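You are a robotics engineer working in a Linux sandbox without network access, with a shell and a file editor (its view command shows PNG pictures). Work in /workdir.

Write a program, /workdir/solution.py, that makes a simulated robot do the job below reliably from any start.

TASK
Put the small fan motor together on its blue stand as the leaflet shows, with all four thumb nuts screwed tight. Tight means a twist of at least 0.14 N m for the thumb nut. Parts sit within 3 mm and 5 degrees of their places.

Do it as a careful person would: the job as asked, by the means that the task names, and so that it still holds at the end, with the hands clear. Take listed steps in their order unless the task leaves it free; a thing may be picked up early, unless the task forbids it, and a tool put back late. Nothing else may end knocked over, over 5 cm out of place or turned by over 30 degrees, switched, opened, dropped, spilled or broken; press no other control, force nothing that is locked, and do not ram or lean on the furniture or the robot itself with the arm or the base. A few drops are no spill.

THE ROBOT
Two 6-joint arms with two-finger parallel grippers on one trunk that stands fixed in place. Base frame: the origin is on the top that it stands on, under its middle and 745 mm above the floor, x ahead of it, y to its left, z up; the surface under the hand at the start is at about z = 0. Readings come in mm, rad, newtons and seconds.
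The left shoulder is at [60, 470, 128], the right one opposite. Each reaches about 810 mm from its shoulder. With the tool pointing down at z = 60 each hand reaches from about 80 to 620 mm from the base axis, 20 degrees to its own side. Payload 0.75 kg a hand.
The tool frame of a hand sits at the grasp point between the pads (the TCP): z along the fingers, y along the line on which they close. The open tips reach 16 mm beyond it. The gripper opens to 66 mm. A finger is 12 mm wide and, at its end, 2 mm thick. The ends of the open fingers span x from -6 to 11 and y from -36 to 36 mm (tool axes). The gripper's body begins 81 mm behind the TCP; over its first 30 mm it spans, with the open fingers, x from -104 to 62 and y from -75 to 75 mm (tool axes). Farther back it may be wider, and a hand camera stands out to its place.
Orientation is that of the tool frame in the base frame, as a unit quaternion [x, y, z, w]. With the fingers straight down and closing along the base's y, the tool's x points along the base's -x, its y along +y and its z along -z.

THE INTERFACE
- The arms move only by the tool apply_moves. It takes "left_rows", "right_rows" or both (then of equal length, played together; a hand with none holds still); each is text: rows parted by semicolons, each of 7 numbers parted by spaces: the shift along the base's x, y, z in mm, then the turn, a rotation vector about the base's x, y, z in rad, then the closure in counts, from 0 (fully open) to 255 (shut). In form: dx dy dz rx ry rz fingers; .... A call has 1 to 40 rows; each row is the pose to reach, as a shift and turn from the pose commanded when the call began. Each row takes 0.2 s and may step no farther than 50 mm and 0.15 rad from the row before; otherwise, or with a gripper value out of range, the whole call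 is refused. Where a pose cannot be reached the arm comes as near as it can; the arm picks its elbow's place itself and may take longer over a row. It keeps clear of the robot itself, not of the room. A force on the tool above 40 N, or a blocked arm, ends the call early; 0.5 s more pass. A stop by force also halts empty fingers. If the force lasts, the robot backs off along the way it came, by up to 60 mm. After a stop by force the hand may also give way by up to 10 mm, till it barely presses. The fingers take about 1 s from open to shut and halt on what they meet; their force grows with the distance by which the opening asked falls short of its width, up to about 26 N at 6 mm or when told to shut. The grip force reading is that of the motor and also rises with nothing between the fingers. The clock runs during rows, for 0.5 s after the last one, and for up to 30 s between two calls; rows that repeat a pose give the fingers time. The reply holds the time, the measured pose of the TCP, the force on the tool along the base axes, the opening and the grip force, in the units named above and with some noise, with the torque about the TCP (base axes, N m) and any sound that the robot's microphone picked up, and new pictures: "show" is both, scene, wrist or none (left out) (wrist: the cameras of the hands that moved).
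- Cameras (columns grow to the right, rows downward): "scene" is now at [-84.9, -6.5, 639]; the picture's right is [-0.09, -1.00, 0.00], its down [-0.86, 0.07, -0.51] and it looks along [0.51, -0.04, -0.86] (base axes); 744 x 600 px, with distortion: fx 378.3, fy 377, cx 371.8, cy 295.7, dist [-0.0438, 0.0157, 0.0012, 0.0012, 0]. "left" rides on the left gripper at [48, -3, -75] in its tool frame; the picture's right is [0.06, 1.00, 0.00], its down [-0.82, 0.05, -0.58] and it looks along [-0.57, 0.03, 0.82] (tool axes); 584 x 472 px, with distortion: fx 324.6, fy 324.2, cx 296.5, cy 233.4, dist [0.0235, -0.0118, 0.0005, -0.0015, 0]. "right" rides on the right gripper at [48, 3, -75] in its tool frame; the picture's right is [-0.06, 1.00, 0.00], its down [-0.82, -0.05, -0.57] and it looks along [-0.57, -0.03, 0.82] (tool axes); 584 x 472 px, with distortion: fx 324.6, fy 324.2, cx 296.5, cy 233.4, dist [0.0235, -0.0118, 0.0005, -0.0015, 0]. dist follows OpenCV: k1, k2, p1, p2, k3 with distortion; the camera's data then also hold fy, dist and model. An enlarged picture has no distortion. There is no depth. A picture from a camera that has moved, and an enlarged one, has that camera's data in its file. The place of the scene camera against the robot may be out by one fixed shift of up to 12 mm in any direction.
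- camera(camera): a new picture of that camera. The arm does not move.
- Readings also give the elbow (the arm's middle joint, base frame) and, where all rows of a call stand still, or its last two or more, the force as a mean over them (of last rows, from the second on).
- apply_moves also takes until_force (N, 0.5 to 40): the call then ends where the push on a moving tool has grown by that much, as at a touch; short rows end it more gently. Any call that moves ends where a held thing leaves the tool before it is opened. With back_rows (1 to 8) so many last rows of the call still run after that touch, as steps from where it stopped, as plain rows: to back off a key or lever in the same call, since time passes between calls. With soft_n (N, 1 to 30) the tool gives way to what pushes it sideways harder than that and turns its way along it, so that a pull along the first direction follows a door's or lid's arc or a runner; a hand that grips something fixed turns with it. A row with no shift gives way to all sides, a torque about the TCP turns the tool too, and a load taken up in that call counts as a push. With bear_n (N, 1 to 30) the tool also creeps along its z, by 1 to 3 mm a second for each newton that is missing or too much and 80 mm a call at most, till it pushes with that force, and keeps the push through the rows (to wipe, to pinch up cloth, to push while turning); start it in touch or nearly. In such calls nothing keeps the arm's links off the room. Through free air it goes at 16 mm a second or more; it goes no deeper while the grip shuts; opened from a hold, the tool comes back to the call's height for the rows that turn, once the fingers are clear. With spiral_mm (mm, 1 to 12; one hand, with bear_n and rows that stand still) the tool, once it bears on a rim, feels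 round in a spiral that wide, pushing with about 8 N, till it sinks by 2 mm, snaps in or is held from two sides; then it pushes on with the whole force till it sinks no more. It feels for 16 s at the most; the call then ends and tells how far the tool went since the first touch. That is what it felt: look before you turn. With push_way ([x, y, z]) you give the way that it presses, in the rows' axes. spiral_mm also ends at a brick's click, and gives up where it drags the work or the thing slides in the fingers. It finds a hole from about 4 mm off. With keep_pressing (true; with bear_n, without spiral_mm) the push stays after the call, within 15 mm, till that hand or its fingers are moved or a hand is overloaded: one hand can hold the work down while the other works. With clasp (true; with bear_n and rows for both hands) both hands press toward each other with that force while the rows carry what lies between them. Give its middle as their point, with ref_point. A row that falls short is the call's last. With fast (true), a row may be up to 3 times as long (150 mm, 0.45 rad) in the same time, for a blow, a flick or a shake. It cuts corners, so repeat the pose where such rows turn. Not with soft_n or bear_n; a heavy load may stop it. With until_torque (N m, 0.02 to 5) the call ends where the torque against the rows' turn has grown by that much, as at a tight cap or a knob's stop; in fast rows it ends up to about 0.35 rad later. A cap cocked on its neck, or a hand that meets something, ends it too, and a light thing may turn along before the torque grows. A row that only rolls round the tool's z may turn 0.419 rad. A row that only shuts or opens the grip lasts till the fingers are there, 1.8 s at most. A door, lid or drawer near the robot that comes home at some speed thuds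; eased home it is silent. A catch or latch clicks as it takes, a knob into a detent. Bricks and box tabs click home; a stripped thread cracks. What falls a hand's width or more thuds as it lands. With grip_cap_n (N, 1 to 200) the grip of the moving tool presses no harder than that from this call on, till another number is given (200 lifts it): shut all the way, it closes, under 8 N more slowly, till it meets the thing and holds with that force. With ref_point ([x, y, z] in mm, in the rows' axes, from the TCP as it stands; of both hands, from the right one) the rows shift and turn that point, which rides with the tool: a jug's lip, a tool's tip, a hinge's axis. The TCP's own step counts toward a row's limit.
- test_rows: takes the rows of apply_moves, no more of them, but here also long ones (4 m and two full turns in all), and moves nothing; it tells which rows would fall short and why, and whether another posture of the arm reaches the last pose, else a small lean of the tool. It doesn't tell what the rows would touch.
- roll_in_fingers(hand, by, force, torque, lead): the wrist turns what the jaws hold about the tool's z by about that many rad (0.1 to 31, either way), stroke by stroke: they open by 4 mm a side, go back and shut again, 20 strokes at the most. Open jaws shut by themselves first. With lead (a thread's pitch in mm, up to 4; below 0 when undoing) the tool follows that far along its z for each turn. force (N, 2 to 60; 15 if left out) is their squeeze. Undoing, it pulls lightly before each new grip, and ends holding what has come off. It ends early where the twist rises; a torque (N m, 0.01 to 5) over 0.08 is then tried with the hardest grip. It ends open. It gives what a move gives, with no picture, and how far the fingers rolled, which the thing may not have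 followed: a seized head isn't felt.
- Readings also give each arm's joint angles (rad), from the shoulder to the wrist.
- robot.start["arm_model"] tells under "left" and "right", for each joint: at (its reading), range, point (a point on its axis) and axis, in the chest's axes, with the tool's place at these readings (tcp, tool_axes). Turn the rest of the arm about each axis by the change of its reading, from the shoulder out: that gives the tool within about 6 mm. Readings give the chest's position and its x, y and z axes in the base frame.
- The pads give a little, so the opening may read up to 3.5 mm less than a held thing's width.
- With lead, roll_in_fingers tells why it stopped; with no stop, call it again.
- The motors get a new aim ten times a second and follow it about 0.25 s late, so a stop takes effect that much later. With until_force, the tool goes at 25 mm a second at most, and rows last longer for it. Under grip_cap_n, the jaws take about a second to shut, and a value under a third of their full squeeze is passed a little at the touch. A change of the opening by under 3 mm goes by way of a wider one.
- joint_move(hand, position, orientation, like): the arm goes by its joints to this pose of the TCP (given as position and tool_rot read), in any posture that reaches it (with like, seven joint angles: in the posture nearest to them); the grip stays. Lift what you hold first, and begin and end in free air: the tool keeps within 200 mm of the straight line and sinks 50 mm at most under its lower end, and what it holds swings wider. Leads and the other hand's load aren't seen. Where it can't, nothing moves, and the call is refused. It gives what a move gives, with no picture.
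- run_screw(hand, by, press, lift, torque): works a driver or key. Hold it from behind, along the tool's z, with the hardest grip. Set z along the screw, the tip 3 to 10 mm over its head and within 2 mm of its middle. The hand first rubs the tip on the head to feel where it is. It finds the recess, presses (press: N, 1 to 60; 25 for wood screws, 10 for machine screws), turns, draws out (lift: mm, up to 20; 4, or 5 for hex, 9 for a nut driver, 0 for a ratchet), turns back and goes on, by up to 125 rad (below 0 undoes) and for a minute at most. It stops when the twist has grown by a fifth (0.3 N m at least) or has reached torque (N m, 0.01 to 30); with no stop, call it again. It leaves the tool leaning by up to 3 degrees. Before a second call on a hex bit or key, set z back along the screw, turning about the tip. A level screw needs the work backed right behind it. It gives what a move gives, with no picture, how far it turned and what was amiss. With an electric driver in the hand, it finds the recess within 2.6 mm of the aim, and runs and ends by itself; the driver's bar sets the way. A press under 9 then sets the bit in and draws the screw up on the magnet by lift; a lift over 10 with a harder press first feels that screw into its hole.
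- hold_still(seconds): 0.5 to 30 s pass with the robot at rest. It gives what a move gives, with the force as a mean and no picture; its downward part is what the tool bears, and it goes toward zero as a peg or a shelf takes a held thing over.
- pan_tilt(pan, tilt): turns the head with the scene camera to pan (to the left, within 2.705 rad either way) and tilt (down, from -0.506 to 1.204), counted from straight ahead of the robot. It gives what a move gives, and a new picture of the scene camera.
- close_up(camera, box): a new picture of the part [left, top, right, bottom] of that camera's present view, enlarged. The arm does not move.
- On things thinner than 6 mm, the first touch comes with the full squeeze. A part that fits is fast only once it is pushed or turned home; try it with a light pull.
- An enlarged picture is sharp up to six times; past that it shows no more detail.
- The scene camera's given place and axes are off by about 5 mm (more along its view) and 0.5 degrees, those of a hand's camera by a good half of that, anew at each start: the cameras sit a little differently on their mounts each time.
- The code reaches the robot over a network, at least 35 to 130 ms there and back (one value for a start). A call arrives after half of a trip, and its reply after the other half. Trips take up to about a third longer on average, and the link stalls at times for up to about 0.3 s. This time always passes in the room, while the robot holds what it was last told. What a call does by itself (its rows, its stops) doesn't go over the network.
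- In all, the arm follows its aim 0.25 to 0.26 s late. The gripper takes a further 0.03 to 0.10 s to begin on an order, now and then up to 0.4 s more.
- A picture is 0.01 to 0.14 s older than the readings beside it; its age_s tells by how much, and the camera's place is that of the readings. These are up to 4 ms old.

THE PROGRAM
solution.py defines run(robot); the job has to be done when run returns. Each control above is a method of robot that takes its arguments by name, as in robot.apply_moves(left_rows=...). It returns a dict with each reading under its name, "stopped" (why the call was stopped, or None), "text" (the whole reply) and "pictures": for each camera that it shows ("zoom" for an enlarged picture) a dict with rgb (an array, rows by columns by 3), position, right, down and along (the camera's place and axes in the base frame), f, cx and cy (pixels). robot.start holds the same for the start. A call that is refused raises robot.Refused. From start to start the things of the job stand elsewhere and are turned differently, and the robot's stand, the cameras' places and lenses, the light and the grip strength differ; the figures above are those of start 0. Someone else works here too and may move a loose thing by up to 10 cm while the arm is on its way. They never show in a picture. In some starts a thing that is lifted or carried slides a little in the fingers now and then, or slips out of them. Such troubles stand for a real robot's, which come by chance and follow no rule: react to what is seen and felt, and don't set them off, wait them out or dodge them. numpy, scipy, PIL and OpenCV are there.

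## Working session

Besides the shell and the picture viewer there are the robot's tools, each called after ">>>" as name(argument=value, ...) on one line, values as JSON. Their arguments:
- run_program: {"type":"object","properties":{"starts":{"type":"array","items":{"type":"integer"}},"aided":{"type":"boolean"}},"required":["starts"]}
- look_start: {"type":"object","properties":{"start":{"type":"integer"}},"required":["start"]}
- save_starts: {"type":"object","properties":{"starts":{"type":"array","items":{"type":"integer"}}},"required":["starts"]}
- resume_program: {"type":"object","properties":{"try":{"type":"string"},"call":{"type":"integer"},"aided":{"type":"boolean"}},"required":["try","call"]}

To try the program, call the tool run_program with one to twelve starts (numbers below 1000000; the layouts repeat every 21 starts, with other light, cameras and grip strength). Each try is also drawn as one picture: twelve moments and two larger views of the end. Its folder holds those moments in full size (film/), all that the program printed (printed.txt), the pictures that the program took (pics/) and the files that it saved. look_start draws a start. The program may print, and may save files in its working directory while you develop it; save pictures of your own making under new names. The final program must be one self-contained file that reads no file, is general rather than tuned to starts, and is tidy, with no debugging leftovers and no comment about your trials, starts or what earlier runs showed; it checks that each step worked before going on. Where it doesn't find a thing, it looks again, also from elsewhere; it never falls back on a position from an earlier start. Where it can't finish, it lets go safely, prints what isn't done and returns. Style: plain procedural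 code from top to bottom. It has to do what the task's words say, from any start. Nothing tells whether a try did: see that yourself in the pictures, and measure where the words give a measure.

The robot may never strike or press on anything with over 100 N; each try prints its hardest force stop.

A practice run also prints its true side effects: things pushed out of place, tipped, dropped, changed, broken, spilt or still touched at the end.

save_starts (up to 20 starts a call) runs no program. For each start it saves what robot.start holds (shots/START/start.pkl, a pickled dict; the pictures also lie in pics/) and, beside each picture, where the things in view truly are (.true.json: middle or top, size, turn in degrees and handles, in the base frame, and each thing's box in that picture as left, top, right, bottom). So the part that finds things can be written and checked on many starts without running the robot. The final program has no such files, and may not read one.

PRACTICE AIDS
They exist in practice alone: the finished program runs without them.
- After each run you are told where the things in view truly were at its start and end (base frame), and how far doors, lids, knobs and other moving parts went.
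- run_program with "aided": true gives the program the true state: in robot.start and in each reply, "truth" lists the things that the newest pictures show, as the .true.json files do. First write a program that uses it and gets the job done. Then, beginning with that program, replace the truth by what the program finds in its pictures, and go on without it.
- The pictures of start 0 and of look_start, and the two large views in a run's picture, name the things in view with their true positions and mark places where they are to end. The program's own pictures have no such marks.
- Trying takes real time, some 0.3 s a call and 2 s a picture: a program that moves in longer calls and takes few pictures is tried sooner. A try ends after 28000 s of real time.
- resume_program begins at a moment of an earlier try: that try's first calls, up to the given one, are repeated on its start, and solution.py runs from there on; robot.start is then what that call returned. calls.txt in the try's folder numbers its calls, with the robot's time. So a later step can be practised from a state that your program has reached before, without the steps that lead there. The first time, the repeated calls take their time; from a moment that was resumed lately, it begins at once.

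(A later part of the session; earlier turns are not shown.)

```bash
cd /workdir && cat src/j_know.py src/k_motor.py src/l_pick.py src/m_put.py
```

```text
# ---------------------------------------------------------------- recognising a loose part

# The other leans, in degrees, at which a part can come to rest, and how many headings to try for each.
RESTS = {"bush": ((45, 8), (90, 9)), "ring": ((38, 8), (90, 7)), "spacer": ((50, 8), (90, 7)),
         "nut": ((73, 16), (180, 1)), "rotor": ((97, 40),), "stator": ((14, 4), (90, 11)),
         "bell": ((11, 4), (90, 22), (180, 1)), "cover": ((10, 4),), "holder": ()}
SURE, LIKELY = 0.52, 0.42


def middle_of(kind):
    return DOTS[kind][:, 2].max() / 2 * EZ


def extent(kind):
    return np.linalg.norm(DOTS[kind] - middle_of(kind), axis=1).max()


def centre(thing):
    return carry(thing["pose"], middle_of(thing["kind"]))


def apart(a, b):
    return norm(centre(a) - centre(b))


def sunk(cell, points):
    """By how much points have to be raised to rest on the floor; what is under a high ledge lies beside it."""
    return min(10.0, (floor_at(cell, points, -2) - points[:, 2]).max())


def laid(cell, kind, R, view, point):
    """The pose with the given axes that rests on the floor, with its middle on the line of sight to a point."""
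    sight, P = point - view["pose"][:3, 3], (DOTS[kind] - middle_of(kind)) @ R.T
    middles = point + np.outer(np.r_[125:-2:-1] - P[:, 2].min() - point[2], sight / sight[2])
    feet = middles + P[:, 2].min() * EZ
    middle = middles[np.argmax(feet[:, 2] < floor_at(cell, feet))]
    for _ in range(2):
        middle = middle + sight / sight[2] * sunk(cell, middle + P)
    return frame(middle - R @ middle_of(kind), R)


def tidied(kind, T):
    """The same pose in its plainest form: level if nearly so, and a round part's x in the plane of its lean."""
    middle, R = carry(T, middle_of(kind)), T[:3, :3]
    if kind in ("bush", "ring", "spacer", "stator") and R[2, 2] < 0:
        R = R @ rot(np.pi * EX)
    if kind not in ("stator", "bell", "cover"):
        angle = lean(R) * (lean(R) > (3 if kind == "rotor" else 14) * DEG)
        R = rot(np.arctan2(R[1, 2], R[0, 2]) * (angle > 0) * EZ) @ rot(angle * EY)
    return frame(middle - R @ middle_of(kind), R)


def recognise(cell, kind, view, point, doubt, enough=0.75):
    """Finds how a part lies near a point, trying it upright first. Gives its pose and the agreement."""
    scale = view["f"] / norm(point - view["pose"][:3, 3])
    shrink = int(np.clip(scale * np.ptp(DOTS[kind], axis=0).mean() / 28, 1, 8))
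    reaches = [reach for reach in COARSE if reach <= 2 + 3 * shrink]
    spins = np.arange(6 if kind in ("stator", "bell", "cover") else 1) * 15 * DEG
    best = (frame(point), 0.0)
    for rests in (((0, 1),), RESTS[kind]):
        guesses = [slide(SHAPES[kind], laid(cell, kind, rot(way * EZ) @ rot(angle * DEG * EY) @ rot(spin * EZ), view, point),
                         view, doubt, shrink)
                   for angle, count in rests for way in np.arange(count) * 2 * np.pi / count for spin in spins
                   if angle != 90 or not spin]
        for T, _ in sorted(guesses, key=lambda guess: -guess[1])[:4]:
            T = laid(cell, kind, T[:3, :3], view, carry(T, middle_of(kind)))
            expected = belief(T, (5, 5, view["height doubt"]), 0.003 if kind == "rotor" and lean(T) < 1 else 0.2, carry(T, middle_of(kind)))
            T, agreement = fit(SHAPES[kind], T, [view], expected, reaches)
            agreement *= min(1.0, 2 * shown(SHAPES[kind], T, view, {**view, "screens": []}))
            best = max(best, (T, agreement), key=lambda found: found[1])
        if best[1] > enough:
            break
    return tidied(kind, best[0]), best[1]


# ---------------------------------------------------------------- seeing the motor and what a hand holds

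SHAFT_END = rod(4, -30, 0.7, bevel=1, step=0.7, rims=(0, 1))
PADS = np.array([TIP[0], 0, 12])


def motor_shape(cell, rotor=True):
    """The stand with the parts that are on it. The rotor has too much play to do more than hide things."""
    shapes = {**SHAPES, "rotor": solid_only(SHAPES["rotor"]) if rotor else join()}
    return join(STAND, *[moved(shapes[step["kind"]], (*step["at"], step["seat"])) for step in cell["fitted"]])


def behind_motor(cell, view, drift=np.eye(4), rotor=True):
    return {**view, "screens": view["screens"] + placed_solids(motor_shape(cell, rotor), drift @ cell["stand"])}


def track(shape, T, view, expected, doubt):
    """Fits a shape that is most likely at a pose but may be so many mm away."""
    near, far = (fit(shape, guess, [view], expected, COARSE) for guess in (T, slide(shape, T, view, doubt, 3)[0]))
    return far if far[1] > near[1] + 0.03 else near


def see_shaft(cell, view, drift=np.eye(4)):
    """Notes how far the top of the rotor's shaft leans from the motor's axis."""
    T = drift @ cell["stand"] @ frame((*cell["shaft"], SHAFT_TOP))
    view = behind_motor(cell, view, drift, rotor=False)
    if not hidden(T[None, :3, 3], view["pose"][:3, 3], view["screens"])[0]:
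        T, agreement = track(SHAFT_END, T, view, belief(T, (1.5, 1.5, 0.05), 0.001), 4)
        draw(cell, view, SHAFT_END, T, "shaft")  # DEV
        log(cell, "shaft %.2f" % agreement, (inv(drift @ cell["stand"]) @ T)[:3, 3])  # DEV
        if agreement > 0.45:
            cell["shaft"] = (inv(drift @ cell["stand"]) @ T)[:2, 3].clip(-5, 5)


def see_motor(cell, hand):
    """Notes by what drift the motor, as the hand's camera now sees it, differs from where it stands. Gives the view."""
    arm = cell[hand]
    S = arm["drift"] @ cell["stand"]
    view = look(cell, hand, carry(S, 75 * EZ), 85)
    if arm["holds"]:
        view["screens"] += placed_solids(SHAPES[arm["holds"]], view["tool"] @ arm["grip"])
    T, agreement = track(motor_shape(cell), S, view, belief(S, 2, (0.003, 0.003, 0.02), carry(S, 60 * EZ)), 6)
    draw(cell, view, motor_shape(cell), T, "motor")  # DEV
    log(cell, "motor %.2f" % agreement, carry(inv(cell["stand"]) @ T, 100 * EZ) - 100 * EZ, rotvec(T @ inv(cell["stand"])) / DEG)  # DEV
    if agreement < 0.2 and len(seen_edges(motor_shape(cell), S, view)[0]) > 100:
        raise RuntimeError("the motor is not where it stood")
    if agreement > 0.42:
        arm["drift"] = T @ inv(cell["stand"])
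    return view


def still_holds(cell, hand):
    return cell[hand]["holds"] and opening(cell, hand) > 4


def holds_squarely(cell, hand):
    return abs(opening(cell, hand) - PARTS[cell[hand]["holds"]]["shut"]) < 2.5


def see_held(cell, hand, anyhow=False):
    """Measures how the held part sits in the fingers, where it may have slid or swung."""
    arm, tool = cell[hand], tool_pose(cell, hand)
    kind, T, pads = arm["holds"], tool @ arm["grip"], carry(tool, PADS)
    if not holds_squarely(cell, hand):
        if anyhow and still_holds(cell, hand):
            return
        raise RuntimeError("the %s is not properly in the fingers" % kind)
    shape, give = SHAPES[kind], 0.002 if extent(kind) < 20 else 0.02
    free = look(cell, hand, carry(T, middle_of(kind)), extent(kind) + 7)
    view = behind_motor(cell, free, arm["drift"])
    slid, *swung = (slide(shape, turned(T, 0.12 * k * tool[:3, 1], pads), view, 7, 4) for k in (0, -1, 1, -2, 2, -3, 3))
    swung = max(swung, key=lambda guess: guess[1])
    found = []
    for guess, swinging, handicap in ((T, give, 0), (slid[0], give, 0.01), (slid[0], 0.2, 0.06), (swung[0], 0.2, 0.06)):
        U, agreement = fit(shape, guess, [view], belief(T, (1.5, 0.3, 1.5), (give, swinging, give), pads, tool[:3, :3]), COARSE[2:])
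        found.append((agreement * shown(shape, U, view, free) - handicap, U))
    merit, T = max(found, key=lambda each: each[0])
    draw(cell, view, shape, T, "held")  # DEV
    log(cell, "held", kind, "w", opening(cell, hand), "%.2f %.2f %.2f %.2f" % tuple(a for a, _ in found), carry(inv(tool) @ T @ inv(arm["grip"]), PADS) - PADS, rotvec(inv(tool) @ T @ inv(arm["grip"])) / DEG)  # DEV
    if merit > 0.3:
        arm["grip"] = inv(tool) @ T


# ---------------------------------------------------------------- taking a part and setting it down

def inspect(cell, hand, thing):
    """Makes sure from close by that a thing is still there, and measures how it lies."""
    kind, point = thing["kind"], centre(thing)
    watch(cell, hand, point)
    view = behind_motor(cell, look(cell, hand, point, extent(kind) + 22))
    T, agreement = track(SHAPES[kind], thing["pose"], view, belief(thing["pose"], 3, 0.1, point), 8)
    T, agreement = tidied(kind, T), agreement + 0.1 * (norm(carry(T, middle_of(kind)) - point) < 5)
    afresh = recognise(cell, kind, view, point, 18)
    if afresh[1] > max(LIKELY, agreement - 0.15):
        T, agreement = afresh
    draw(cell, view, SHAPES[kind], T, "inspect")  # DEV
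    log(cell, "inspect", kind, "%.2f" % agreement, point, carry(T, middle_of(kind)) - point, "lean %.0f" % (lean(T) / DEG))  # DEV
    if agreement < LIKELY:
        cell["loose"] = [other for other in cell["loose"] if other is not thing]
        raise RuntimeError("the %s is not where it was seen" % kind)
    thing["pose"] = thing["seen"] = T
    if not thing.get("on motor"):
        off = centre(thing) - point
        T = shifted(T, -off * (norm(off[:2]) < 4))
        depth = sunk(cell, carry(T, DOTS[kind]))
        thing["pose"] = shifted(T, depth * (abs(depth) < 9) * EZ)


def see_lying(cell, hand, kind, T, doubt):
    """The pose of a part that lies within so many mm of where it was last seen."""
    middle = carry(T, middle_of(kind))
    view = behind_motor(cell, look(cell, hand, middle, extent(kind) + 4 + doubt))
    seen, agreement = track(SHAPES[kind], T, view, belief(T, doubt / 3, 0.002 if extent(kind) < 20 else 0.02, middle), doubt)
    draw(cell, view, SHAPES[kind], seen, "lying")  # DEV
    log(cell, "lying", kind, "%.2f" % agreement, carry(seen, middle_of(kind)) - middle, rotvec(seen @ inv(T)) / DEG)  # DEV
    if agreement < 0.33:
        raise RuntimeError("the %s has moved" % kind)
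    return seen


def reach_round(cell, plan):
    """Brings the open fingers down on both sides of a part, in stages where the arc is slanted. Gives the part's pose."""
    hand, kind, T = plan["hand"], plan["thing"]["kind"], plan["thing"]["seen"]
    part = PARTS[kind]
    pads = frame((part["tips"] + 4) * EZ)
    held, above = inv(plan["grasp"]) @ pads, min(20, part["height"] - part["tips"] + 4)
    aligned, room = kind in ("stator", "bell") or lean(T) > 14 * DEG, plan["width"] - part["shut"]
    travel(cell, hand, shifted(T @ plan["grasp"], 35 * EZ), plan["width"])
    T = see_lying(cell, hand, kind, T, 10)
    for tries in range(4):
        poise(cell, hand, held, T @ pads, above, tries == 0)
        T = see_lying(cell, hand, kind, T, 4)
        goal, across = T @ pads, (T @ plan["grasp"])[:3, 1]
        rates = on_arc(cell, hand, read_angles(cell, hand), held, goal[2, 3])[2][:3, 1]
        stray = rates[:2] @ across[:2] / rates[2] * across * [1, 1, 0]
        stages = 1 + int(above * norm(stray) / (0.62 * room))
        for z in np.linspace(above, 0, stages + 1)[1:]:
            steady(cell, hand, held, shifted(goal, -(z + above / stages / 3 * (room < 12)) * stray), 0.7, aligned)
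            short = stroke(cell, hand, held, goal[2, 3] + z)
        if short > 1.3:
            stroke(cell, hand, held, goal[2, 3] - 2)
        T = see_lying(cell, hand, kind, T, 4)
        off = (inv(tool_pose(cell, hand)) @ T @ pads - held)[:3, 3]
        depth = (T @ pads)[2, 3] - height_of(cell, hand, held)
        log(cell, "at grasp", off, "depth %.1f" % depth)  # DEV
        if np.hypot(off[0], off[2]) < (1.6 + 0.4 * tries) * (1 + (extent(kind) > 20)):
            return T
    raise RuntimeError("the fingers don't get round the %s" % kind)


def squared(kind, grip):
    """A grip as the closing pads leave it: in their middle, and with the part's sides along them."""
    middle = carry(grip, (PARTS[kind]["tips"] + 4) * EZ)
    side = unit(EY - grip[1, 2] * grip[:3, 2])
    if kind in ("stator", "bell"):
        side = max((sign * grip[:3, k] for sign in (1, -1) for k in (0, 1)), key=lambda way: way[1])
    return shifted(turned(grip, swing(side, EY), middle), -middle[1] * EY)


def pick(cell, plan):
    hand, kind = plan["hand"], plan["thing"]["kind"]
    arm = cell[hand]
    cell["failed grips"].append(plan["thing"]["pose"] @ plan["grasp"])
    T = reach_round(cell, plan)
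    arm["grip"], arm["drift"] = squared(kind, inv(tool_pose(cell, hand)) @ T), frame()
    set_fingers(cell, hand, 0)
    log(cell, "shut", opening(cell, hand), cell["reading"][hand + "_finger_force"])  # DEV
    if opening(cell, hand) < 4 or (abs(opening(cell, hand) - PARTS[kind]["shut"]) > 2 and plan["way"] != "rough"):
        raise RuntimeError("the fingers closed to %.1f mm on the %s" % (opening(cell, hand), kind))
    arm["holds"], cell["loose"] = kind, [thing for thing in cell["loose"] if thing is not plan["thing"]]
    rise(cell, hand)
    see_held(cell, hand, anyhow=True)
    cell["failed grips"].pop()


def rise(cell, hand):
    """Goes slowly straight up, at the motor till the fingers and what they hold are above it."""
    T = tool_pose(cell, hand)
    lowest = min(carry(T, TIP)[2], height_of(cell, hand, cell[hand]["grip"]) if cell[hand]["holds"] else np.inf)
    over_motor = norm((carry(T, TIP) - cell["stand"][:3, 3])[:2]) < 55
    glide(cell, hand, shifted(T, max(30, over_motor * (motor_dots(cell)[:, 2].max() + 12 - lowest)) * EZ), 7)


def let_go(cell, hand):
    """Stops pressing, opens the fingers a little and rises."""
    ease(cell, hand)
    cell[hand]["holds"] = None
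    if cell[hand]["width"] < opening(cell, hand) - 2:
        set_fingers(cell, hand, opening(cell, hand) + 7, 3)
    rise(cell, hand)


def set_down(cell, hand, T):
    """Stands the held part on a free spot, feeling for the floor."""
    arm = cell[hand]
    travel(cell, hand, shifted(T, 30 * EZ) @ inv(arm["grip"]))
    see_held(cell, hand, anyhow=True)
    poise(cell, hand, arm["grip"], T, 8, True)
    for depth in (4, 8, 12):
        if stroke(cell, hand, arm["grip"], T[2, 3] - depth) > 2.5:
            break
    log(cell, "set down", depth, height_of(cell, hand, arm["grip"]) - T[2, 3])  # DEV
    let_go(cell, hand)


# ---------------------------------------------------------------- putting a part on the motor

# Offsets of the aim for one try after another, along and across the camera's line of sight.
NUDGES = [(0, 0), (-0.9, 0), (0.9, 0), (0, 0), (-1.8, 0), (1.8, 0), (0, 1.2), (0, -1.2), (-1.4, 1.4), (1.4, -1.4),
          (-1.4, -1.4), (1.4, 1.4)]


def goal_of(cell, hand, step, turn, z):
    """The pose that the held part is to have at a height; the shaft's lean counts for what goes over it."""
    share = np.clip((z - 40) / (SHAFT_TOP - 45), 0, 1) * (step["mouths"][0] > STUD_TOP)
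    return cell[hand]["drift"] @ shifted(home(cell, step, z, turn), cell["stand"][:3, :2] @ cell["shaft"] * share)


def enter(cell, hand, step, turn, mouth):
    """Gets the held part through a mouth, and after the last one home. If it lands on the rim, it is lifted and aimed anew."""
    arm, fold = cell[hand], PARTS[step["kind"]]["fold"]
    first, least = mouth == step["mouths"][0], 1.0 if step["kind"] == "nut" else 2.3
    for tries, nudge in enumerate(NUDGES):
        poise(cell, hand, arm["grip"], goal_of(cell, hand, step, turn, mouth), 7, first and tries % 4 == 0)
        view = see_motor(cell, hand)
        if mouth > STUD_TOP:
            see_shaft(cell, view, arm["drift"])
        see_held(cell, hand)
        across = view["tool"][:3, 1]
        goal = shifted(goal_of(cell, hand, step, turn, mouth), nudge[0] * np.cross(across, EZ) + nudge[1] * across)
        steady(cell, hand, arm["grip"], goal, 0.45 if first else 0.7, fold)
        depth = 6 - stroke(cell, hand, arm["grip"], goal[2, 3] - 6)
        if -2 < depth < least:
            stroke(cell, hand, arm["grip"], goal[2, 3] - 9)
            see_held(cell, hand)
            depth = goal[2, 3] - height_of(cell, hand, arm["grip"])
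        log(cell, "ENTER", step["kind"], mouth, "try", tries, "depth %.1f" % depth, where(cell, hand))  # DEV
        if depth > least and (depth < 4.5 if step["kind"] == "nut" else mouth != step["mouths"][-1] or lower(cell, hand, step, turn)):
            return
    raise RuntimeError("the %s doesn't go on" % step["kind"])


def lower(cell, hand, step, turn):
    """Slides the held part down to its seat in short moves, and wiggles it where it sticks. Tells if it got down."""
    arm, z = cell[hand], release_height(step)
    bottom, stuck = goal_of(cell, hand, step, turn, z)[2, 3], 0
    left = height_of(cell, hand, arm["grip"]) - bottom
    while left > (1.3 if stuck < 2 else 2.3) and stuck < (7 if left < 6 else 3):
        if left > 8:
            glide(cell, hand, goal_of(cell, hand, step, turn, z + max(4, left - 11)) @ inv(arm["grip"]), 4)
        else:
            stroke(cell, hand, arm["grip"], bottom - (1 if z > step["seat"] else 4) - min(stuck, 3))
        before, left = left, height_of(cell, hand, arm["grip"]) - bottom
        if left > 1.3 and before - left < 1.5:
            stuck += 1
            play(cell, hand, shaken(arm["aim"], np.array([0, 0, 0, 0.025 * (-1) ** stuck, 0.025, 0.03]), 6))
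            left = height_of(cell, hand, arm["grip"]) - bottom
    see_held(cell, hand)
    left = height_of(cell, hand, arm["grip"]) - bottom
    log(cell, "LOWERED", step["kind"], "left %.1f" % left, "stuck", stuck, where(cell, hand))  # DEV
    return left < 6


def put_on(cell, hand, step, turn):
    top = motor_dots(cell)[:, 2].max() - BOARD_TOP
    travel(cell, hand, home(cell, step, top + 22, turn) @ inv(cell[hand]["grip"]))
    see_held(cell, hand)
    see_motor(cell, hand)
    cell["begun"] = step
    for mouth in step["mouths"]:
        enter(cell, hand, step, turn, mouth)
    if step["kind"] == "nut":
        cell[hand]["holds"] = None
        roll_to(cell, hand, FULL_ROLL)
        screw(cell, hand, step, release_height(step) - 1)
    let_go(cell, hand)
```

```bash
cd /workdir && cat src/n_nut.py src/y_run.py src/h_room.py
```

```text
# ---------------------------------------------------------------- screwing a thumb nut down

TIPS = frame((0.7, 0, TIP[2]), pointing(0, 0))
ROLL_STIFFNESS = 9.0
TIGHT, WELL_TIGHT = 0.155, 0.19


def roll_to(cell, hand, angle):
    """Turns the last joint alone; a growing angle screws a nut on."""
    play(cell, hand, [np.r_[cell[hand]["aim"][:5], SIDE[hand] * angle]])


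def twist(cell, hand):
    """The last joint's torque in N m, friction included: as it is read, and from how far the joint trails its aim."""
    trail = SIDE[hand] * (cell[hand]["aim"] - read_angles(cell, hand))[5]
    return (ROLL_STIFFNESS * trail + cell["reading"][hand + "_torque"][2]) / 2


def see_nut(cell, hand, step, z):
    """Looks at a nut that is about so high on its stud. Gives its pose and its height."""
    arm = cell[hand]
    view = see_motor(cell, hand)
    T = arm["drift"] @ home(cell, step, z)
    seen, agreement = max((fit(SHAPES["nut"], shifted(T, rise * EZ), [behind_motor(cell, view, arm["drift"])],
                               belief(T, (0.1, 0.1, 3), 0.001), COARSE[2:]) for rise in (0, -2, 2)), key=lambda found: found[1])
    draw(cell, view, SHAPES["nut"], seen, "nut")  # DEV
    log(cell, "nut %.2f" % agreement, (seen - T)[:2, 3], "z %.1f" % (z + (seen - T)[2, 3]), "in hand", carry(inv(view["tool"]) @ seen, 17 * EZ))  # DEV
    if agreement < 0.3:
        raise RuntimeError("the nut is not on its stud")
    return seen, z + (seen - T)[2, 3]


def reach_back(cell, hand, step, z, leeway):
    """Lets go of a nut, swings back above it, where the fingers clear the shaft, and sinks round it again."""
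    ease(cell, hand)
    set_fingers(cell, hand, 25, 3)
    for tries in range(5):
        above = (cell[hand]["drift"] @ home(cell, step, z + 24))[2, 3]
        if stroke(cell, hand, TIPS, above) < -4:
            stroke(cell, hand, TIPS, above + 5)
        roll_to(cell, hand, -FULL_ROLL)
        nut, z = see_nut(cell, hand, step, z)
        goal = frame(carry(nut, (13.2 + leeway) * EZ), rot(heading(tool_pose(cell, hand) @ TIPS) * EZ))
        steady(cell, hand, TIPS, goal, leeway / 2, False)
        short = stroke(cell, hand, TIPS, goal[2, 3], True)
        if short > leeway:
            short = stroke(cell, hand, TIPS, goal[2, 3] - 1)
        log(cell, "round nut short %.1f" % short, (tool_pose(cell, hand) @ TIPS - goal)[:2, 3])  # DEV
        if abs(short) < leeway + 0.2 * tries:
            return z
    raise RuntimeError("the fingers don't get round a nut")


def run_down(cell, hand, checks, idle):
    """One stroke of the wrist, in so many parts. Tells whether the twist rose, as it does on the seat."""
    set_fingers(cell, hand, 13)
    for angle in np.linspace(-FULL_ROLL, FULL_ROLL, checks + 1)[1:]:
        roll_to(cell, hand, angle)
        log(cell, "  run %.1f twist %.3f" % (angle, twist(cell, hand)), cell["reading"][hand + "_torque"][2], opening(cell, hand))  # DEV
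        if twist(cell, hand) > np.median(idle) + 0.055:
            return True
        idle.append(twist(cell, hand))
    return False


def tighten(cell, hand, idle):
    """Turns a seated nut in small steps with the hardest grip. Gives the twist that it bore beyond the idle one."""
    set_fingers(cell, hand, 0)
    twists = [0.0, 0.0]
    for angle in -FULL_ROLL + np.r_[0.04:0.9:0.04]:
        roll_to(cell, hand, angle)
        twists.append(twist(cell, hand) - np.median(idle))
        log(cell, "  tighten %.2f twist %.3f" % (angle, twists[-1]), cell["reading"][hand + "_torque"][2], opening(cell, hand))  # DEV
        if np.mean(twists[-2:]) > WELL_TIGHT:
            return np.mean(twists[-2:])
        if opening(cell, hand) < 17:
            break
    return np.convolve(twists, np.ones(4) / 4).max()


def screw(cell, hand, step, z):
    """Runs a nut down stroke by stroke from a height, and tightens it."""
    idle, seated = [0.045, 0.045], False
    for _ in range(14):
        z = reach_back(cell, hand, step, np.clip(z, step["seat"], release_height(step)), 1.6 if seated else 2.2)
        if seated:
            borne = tighten(cell, hand, idle)
            if borne > TIGHT and z < step["seat"] + 1.8:
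                log(cell, "TIGHT", step["at"], "%.3f idle %.3f" % (borne, np.median(idle)), "grip", cell["reading"][hand + "_finger_force"])  # DEV
                cell["tight"].append(step)
                return
            seated = borne > 0.06
        else:
            seated = run_down(cell, hand, 2 if z > step["seat"] + 2 and len(idle) < 9 else 8, idle)
    raise RuntimeError("a nut doesn't get tight")


def resume_nut(cell, step, z):
    """Goes back to a nut that is on its stud but not yet tight."""
    grasp, points = plain_grasp("nut", 0), obstacles(cell)
    cost, hand, turn = min((place_cost(cell, hand, step, grasp, turn, points), hand, turn) for hand in SIDE for turn in TURNS)
    if cost == np.inf:
        raise RuntimeError("no hand reaches a nut")
    cell[hand]["drift"] = frame()
    travel(cell, hand, home(cell, step, SHAFT_TOP + 10, turn) @ grasp, 25)
    see_motor(cell, hand)
    poise(cell, hand, TIPS, cell[hand]["drift"] @ home(cell, step, z + 14, turn), 14, True)
    screw(cell, hand, step, z)
    let_go(cell, hand)


# ---------------------------------------------------------------- the job

def new_cell(robot):
    cell = {"robot": robot, "reading": dict(robot.start), "fitted": [], "loose": [], "failed grips": [],
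            "begun": None, "tight": [], "shaft": np.zeros(2)}
    for hand in SIDE:
        cell[hand] = new_arm(cell, hand)
    return cell


def calibrate(cell, hand):
    for turn, distance, tilt in ((0, 260, 20), (-0.8, 210, 30), (0.8, 210, 30), (0, 190, 10)):
        watch(cell, hand, carry(cell["stand"], 50 * EZ), turn, distance, tilt)
        sight_stand(cell, hand, 30)


def next_steps(cell):
    """The step that is due; the nuts may go on in any order."""
    steps = [step for step in STEPS if step not in cell["fitted"]]
    return steps if steps and steps[0]["kind"] == "nut" else steps[:1]


def free_hands(cell):
    """Sets down what a hand still holds and takes both arms out of the way."""
    for hand in SIDE:
        if still_holds(cell, hand):
            rise(cell, hand)
            see_held(cell, hand, anyhow=True)
            set_down(cell, hand, plan_relay(cell, hand, next_steps(cell)))
        elif cell[hand]["holds"] or cell[hand]["width"] < opening(cell, hand) - 2:
            let_go(cell, hand)
        park(cell, hand)


def do_step(cell, steps):
    """Fetches a part and puts it on, or first to a spot from which it can be taken better."""
    kind = steps[0]["kind"]
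    search(cell, kind)
    things = [thing for thing in cell["loose"] if thing["kind"] == kind]
    if not things:
        raise RuntimeError("no %s is to be found" % kind)
    things = [thing for thing in things if thing.get("on motor")] or [thing for thing in things if not thing.get("unseen")] or things
    if kind == "nut" and cell["begun"]:
        cell["loose"] = [thing for thing in cell["loose"] if thing is not things[0]]
        return resume_nut(cell, cell["begun"], things[0]["pose"][2, 3] - BOARD_TOP)
    options = place_options(cell, steps)
    plan = plan_pick(cell, things, options)
    thing = plan.get("thing", things[0])
    hand = plan.get("hand", "left" if centre(thing)[1] > 0 else "right")
    for _ in SIDE:
        inspect(cell, hand, thing)
        plan = plan_pick(cell, [thing], options)
        if plan["cost"] == np.inf:
            raise RuntimeError("no hand can take the %s" % kind)
        if plan["hand"] == hand:
            break
        hand = plan["hand"]
    log(cell, "PLAN", kind, {key: plan[key] for key in ("hand", "tilt", "width", "way")}, "turn %.0f cost %.0f" % (plan["turn"] / DEG, plan["cost"]))  # DEV
    park(cell, OTHER[hand])
    pick(cell, plan)
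    place = plan_place(cell, hand, steps) if plan["way"] == "direct" and holds_squarely(cell, hand) else None
    if place:
        put_on(cell, hand, *place)
    else:
        set_down(cell, hand, plan_relay(cell, hand, steps))


def work(cell):
    """Looks how far the job has got, and does what comes next."""
    free_hands(cell)
    survey(cell)
    if len(cell["fitted"]) >= STOP: return  # DEV
    untrained = [hand for hand in SIDE if len(cell[hand]["sightings"]) < 3]
    for hand in untrained:
        calibrate(cell, hand)
    if next_steps(cell) and not untrained:
        do_step(cell, next_steps(cell))


def run(robot):
    cell, tries = new_cell(robot), [0] * len(STEPS)
    while next_steps(cell) and tries[len(cell["fitted"])] < 14:
        if len(cell["fitted"]) >= STOP: break  # DEV
        tries[len(cell["fitted"])] += 1
        attempt(cell, work)
    for _ in range(3):
        attempt(cell, free_hands)
    undone = [step["kind"] for step in STEPS if step not in cell["fitted"]]
    print("Not done: " + ", ".join(undone) if undone else "The motor is together and its four nuts are tight.")
    print(" " * 3000)  # DEV
# ---------------------------------------------------------------- what is in the way
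# Obstacles are points. A finger is a convex solid, given for a shut hand, and the hand's body is boxes.

FINGER = np.array([[-1, 0, 0.367, 7.5], [1, 0, 0.327, 13.8], [0, -1, -0.102, -1.7], [0, 1, 0.454, 8.8], [0, 0, 1, 16.4],
                   [1, 0, -0.27, 42.5], [-1, 0, -0.17, 34.6], [0, 1, 0, 27], [0, 0, -1, 81]])
FINGER /= np.linalg.norm(FINGER[:, :3], axis=1, keepdims=True)
BODY = np.array([[(-17, -77, -103), (22, 77, -78)], [(-40, -36, -140), (31, 36, -88)], [(22, -12, -97), (62, 12, -73)],
                 [(-110, -24, -143), (-40, 24, -98)], [(-40, -40, -235), (40, 40, -140)]], float)
BODY_CORNERS = np.array([corner for box in BODY for corner in itertools.product(*box.T)])


def dots(shape):
    """Points on a shape's edges and sides, a few mm apart."""
    P = np.vstack([c[:, :3] for c in shape["creases"]]
                  + [[x, y, z] + r * AROUND for x, y, r, z0, z1, *_ in shape["uprights"] for z in np.r_[z0:z1:4.0]])
    P = P[np.argsort(-np.abs(P[:, 2] - P[:, 2].mean()))]
    return P[np.unique(np.round(P / 3.5), axis=0, return_index=True)[1]]


DOTS = {kind: dots(shape) for kind, shape in {**SHAPES, "stand": STAND}.items()}
OWN_DOTS = np.vstack([[0, 0, z] + (50 if z < 30 else 32) * AROUND for z in range(10, 620, 18)]
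                     + [[*at[:2], z] + r * AROUND for at in SHOULDER.values()
                        for z, r in ((20, 105), (60, 75), (100, 75), (140, 75), (170, 40))])
# What a part can lie on at the motor: what has to be fitted for it, half its length and width, and its height.
LEDGES = ((None, 54.7, 69.7, 15.8), (None, 31.7, 47.8, 30.2), (None, 29, 29, 38), ("stator", 27, 27, 83),
          ("bell", 29, 29, 96), ("cover", 40, 40, 110))


def levelled(T):
    return frame((*T[:2, 3], BOARD_TOP), rot(heading(T) * EZ))


def floor_at(cell, points, margin=0.0):
    """The height of the table, the board or the motor's ledge at points, each taken larger by a margin."""
    x, y, _ = np.abs(carry(inv(cell["board"]), points)).T - margin
    floor, fitted = BOARD_TOP * ((x < 135) & (y < 310)), [None] + [step["kind"] for step in cell["fitted"]]
    x, y, _ = np.abs(carry(inv(cell["stand"]), points)).T - margin
    for kind, length, width, height in LEDGES:
        floor[(kind in fitted) & (x < length) & (y < width) & (points[:, 2] > height - 16)] = BOARD_TOP + height
    return floor


def home(cell, step, z=None, turn=0.0):
    """The pose of a step's part on the motor, at its seat or with its foot at another height."""
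    return cell["stand"] @ frame((*step["at"], step["seat"] if z is None else z), rot(turn * EZ))


def motor_dots(cell):
    return np.vstack([carry(cell["stand"], DOTS["stand"])] + [carry(home(cell, step), DOTS[step["kind"]]) for step in cell["fitted"]])


def obstacles(cell, but=None):
    return np.vstack([OWN_DOTS, cell["leaflet"], cell["heaps"], motor_dots(cell)]
                     + [carry(thing["pose"], DOTS[thing["kind"]]) for thing in cell["loose"] if thing is not but])


def tip_corners(width):
    return np.array([(x, y, TIP[2]) for x in (-1.5, 8.4) for y in (-width / 2, width / 2)])


def clearance(cell, hand, T, q, width, points, load=None):
    """The least room between the points or the floor and the arm's lower parts, with a load (kind, grip)."""
    wrist = carry(T, -HAND_LENGTH * EZ)
    elbow = SHOULDER[hand] + UPPER_ARM * rot(SIDE[hand] * q[0] * EZ) @ rot((q[1] + CROOK) * EY)[:, 2]
    high = points[points[:, 2] > min(wrist[2], elbow[2]) - 70] - wrist
    along = unit(elbow - wrist)
    gaps = [np.linalg.norm(high - (high @ along).clip(0, FOREARM)[:, None] * along, axis=1).min(initial=99) - 40]
    corners = carry(T, BODY_CORNERS)
    gaps.append((corners[:, 2] - floor_at(cell, corners, 8)).min() - 2)
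    local = carry(inv(T), points)
    near = local[(np.abs(local - [-24, 0, -110]) < [116, 117, 157]).all(1)]
    gaps += [np.maximum(low - near, near - high).max(1).min(initial=99) - 3 for low, high in BODY]
    near[:, 1] = np.abs(near[:, 1]) - width / 2
    gaps.append((near @ FINGER[:, :3].T - FINGER[:, 3]).max(1).min(initial=99))
    if load:
        part, local = PARTS[load[0]], carry(inv(load[1]), local)
        beside = np.hypot(local[:, 0], local[:, 1]) - part["radius"]
        gaps.append(np.maximum(beside, np.abs(local[:, 2] - part["height"] / 2) - part["height"] / 2).min())
        gaps.append(carry(T @ load[1], DOTS[load[0]])[:, 2].min() - BOARD_TOP)
    return min(gaps)


def load_of(cell, hand):
    return cell[hand]["holds"] and (cell[hand]["holds"], cell[hand]["grip"])


def eased(hand, path):
    """The same path in rows that begin and end slowly."""
    gone = np.cumsum([0] + [row_share(hand, a, b) + 1e-6 for a, b in zip(path, path[1:])])
    u = np.linspace(0, 1, int(1.65 * gone[-1]) + 3)[1:]
    u = gone[-1] * (u - 0.55 * np.sin(2 * np.pi * u) / (2 * np.pi))
    return list(np.transpose([np.interp(u, gone, angles) for angles in np.transpose(path)])) if gone[-1] > 0.02 else []


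def travel(cell, hand, B, width=None):
    """Rises as far as is needed to pass over what is in the way, swings across and sinks to a pose."""
    arm, points, ways = cell[hand], obstacles(cell), []
    if arm["aim unsure"]:
        if not arm["parked"]:
            glide(cell, hand, shifted(tool_pose(cell, hand), max(15, 200 - tool_pose(cell, hand)[2, 3]) * EZ), 12)
        jump(cell, hand, np.clip(read_angles(cell, hand), LOWEST, HIGHEST))
    A, widest = tool_pose(cell, hand), max(opening(cell, hand), width or 0)
    for z in np.arange(min(A[2, 3], B[2, 3], 340), 341, 20):
        A1, B1 = (shifted(T, max(0, z - T[2, 3]) * EZ) for T in (A, B))
        up, down = straight(cell, hand, A, A1, 25), straight(cell, hand, B, B1, 25)[::-1]
        across = np.linspace(up[-1], down[0], int(np.abs(up[-1] - down[0]) @ [20, 15, 12, 7, 7, 4]) + 2)
        poses = [corrected(hand, q, arm["errors"]) for q in across]
        room = min(min(clearance(cell, hand, T, q, widest, points, load_of(cell, hand)), carry(T, TIP)[2] - BOARD_TOP)
                   for T, q in zip(poses, across))
        ways.append((min(room, 20) - z / 100, room, up, across, down))
        if room > 20:
            break
    _, room, *legs = max(ways, key=lambda way: way[0])
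    log(cell, "travel", hand, "to", B[:3, 3], "room %.0f" % room, "z %.0f" % z)  # DEV
    if room < 0:
        raise RuntimeError("the %s arm finds no free way" % hand)
    arm["parked"], arm["bias"] = False, 0.3 * arm["bias"]
    follow(cell, hand, [q for leg in legs for q in eased(hand, leg)] + [legs[2][-1]], width)


def parking_pose(hand):
    return frame((250, -430 * SIDE[hand], 300), pointing(0, 0))


def park(cell, hand):
    if "heaps" not in cell:
        jump(cell, hand, angles_for(cell, hand, parking_pose(hand)))
    elif not cell[hand]["parked"]:
        travel(cell, hand, parking_pose(hand))
    cell[hand]["parked"] = True
```

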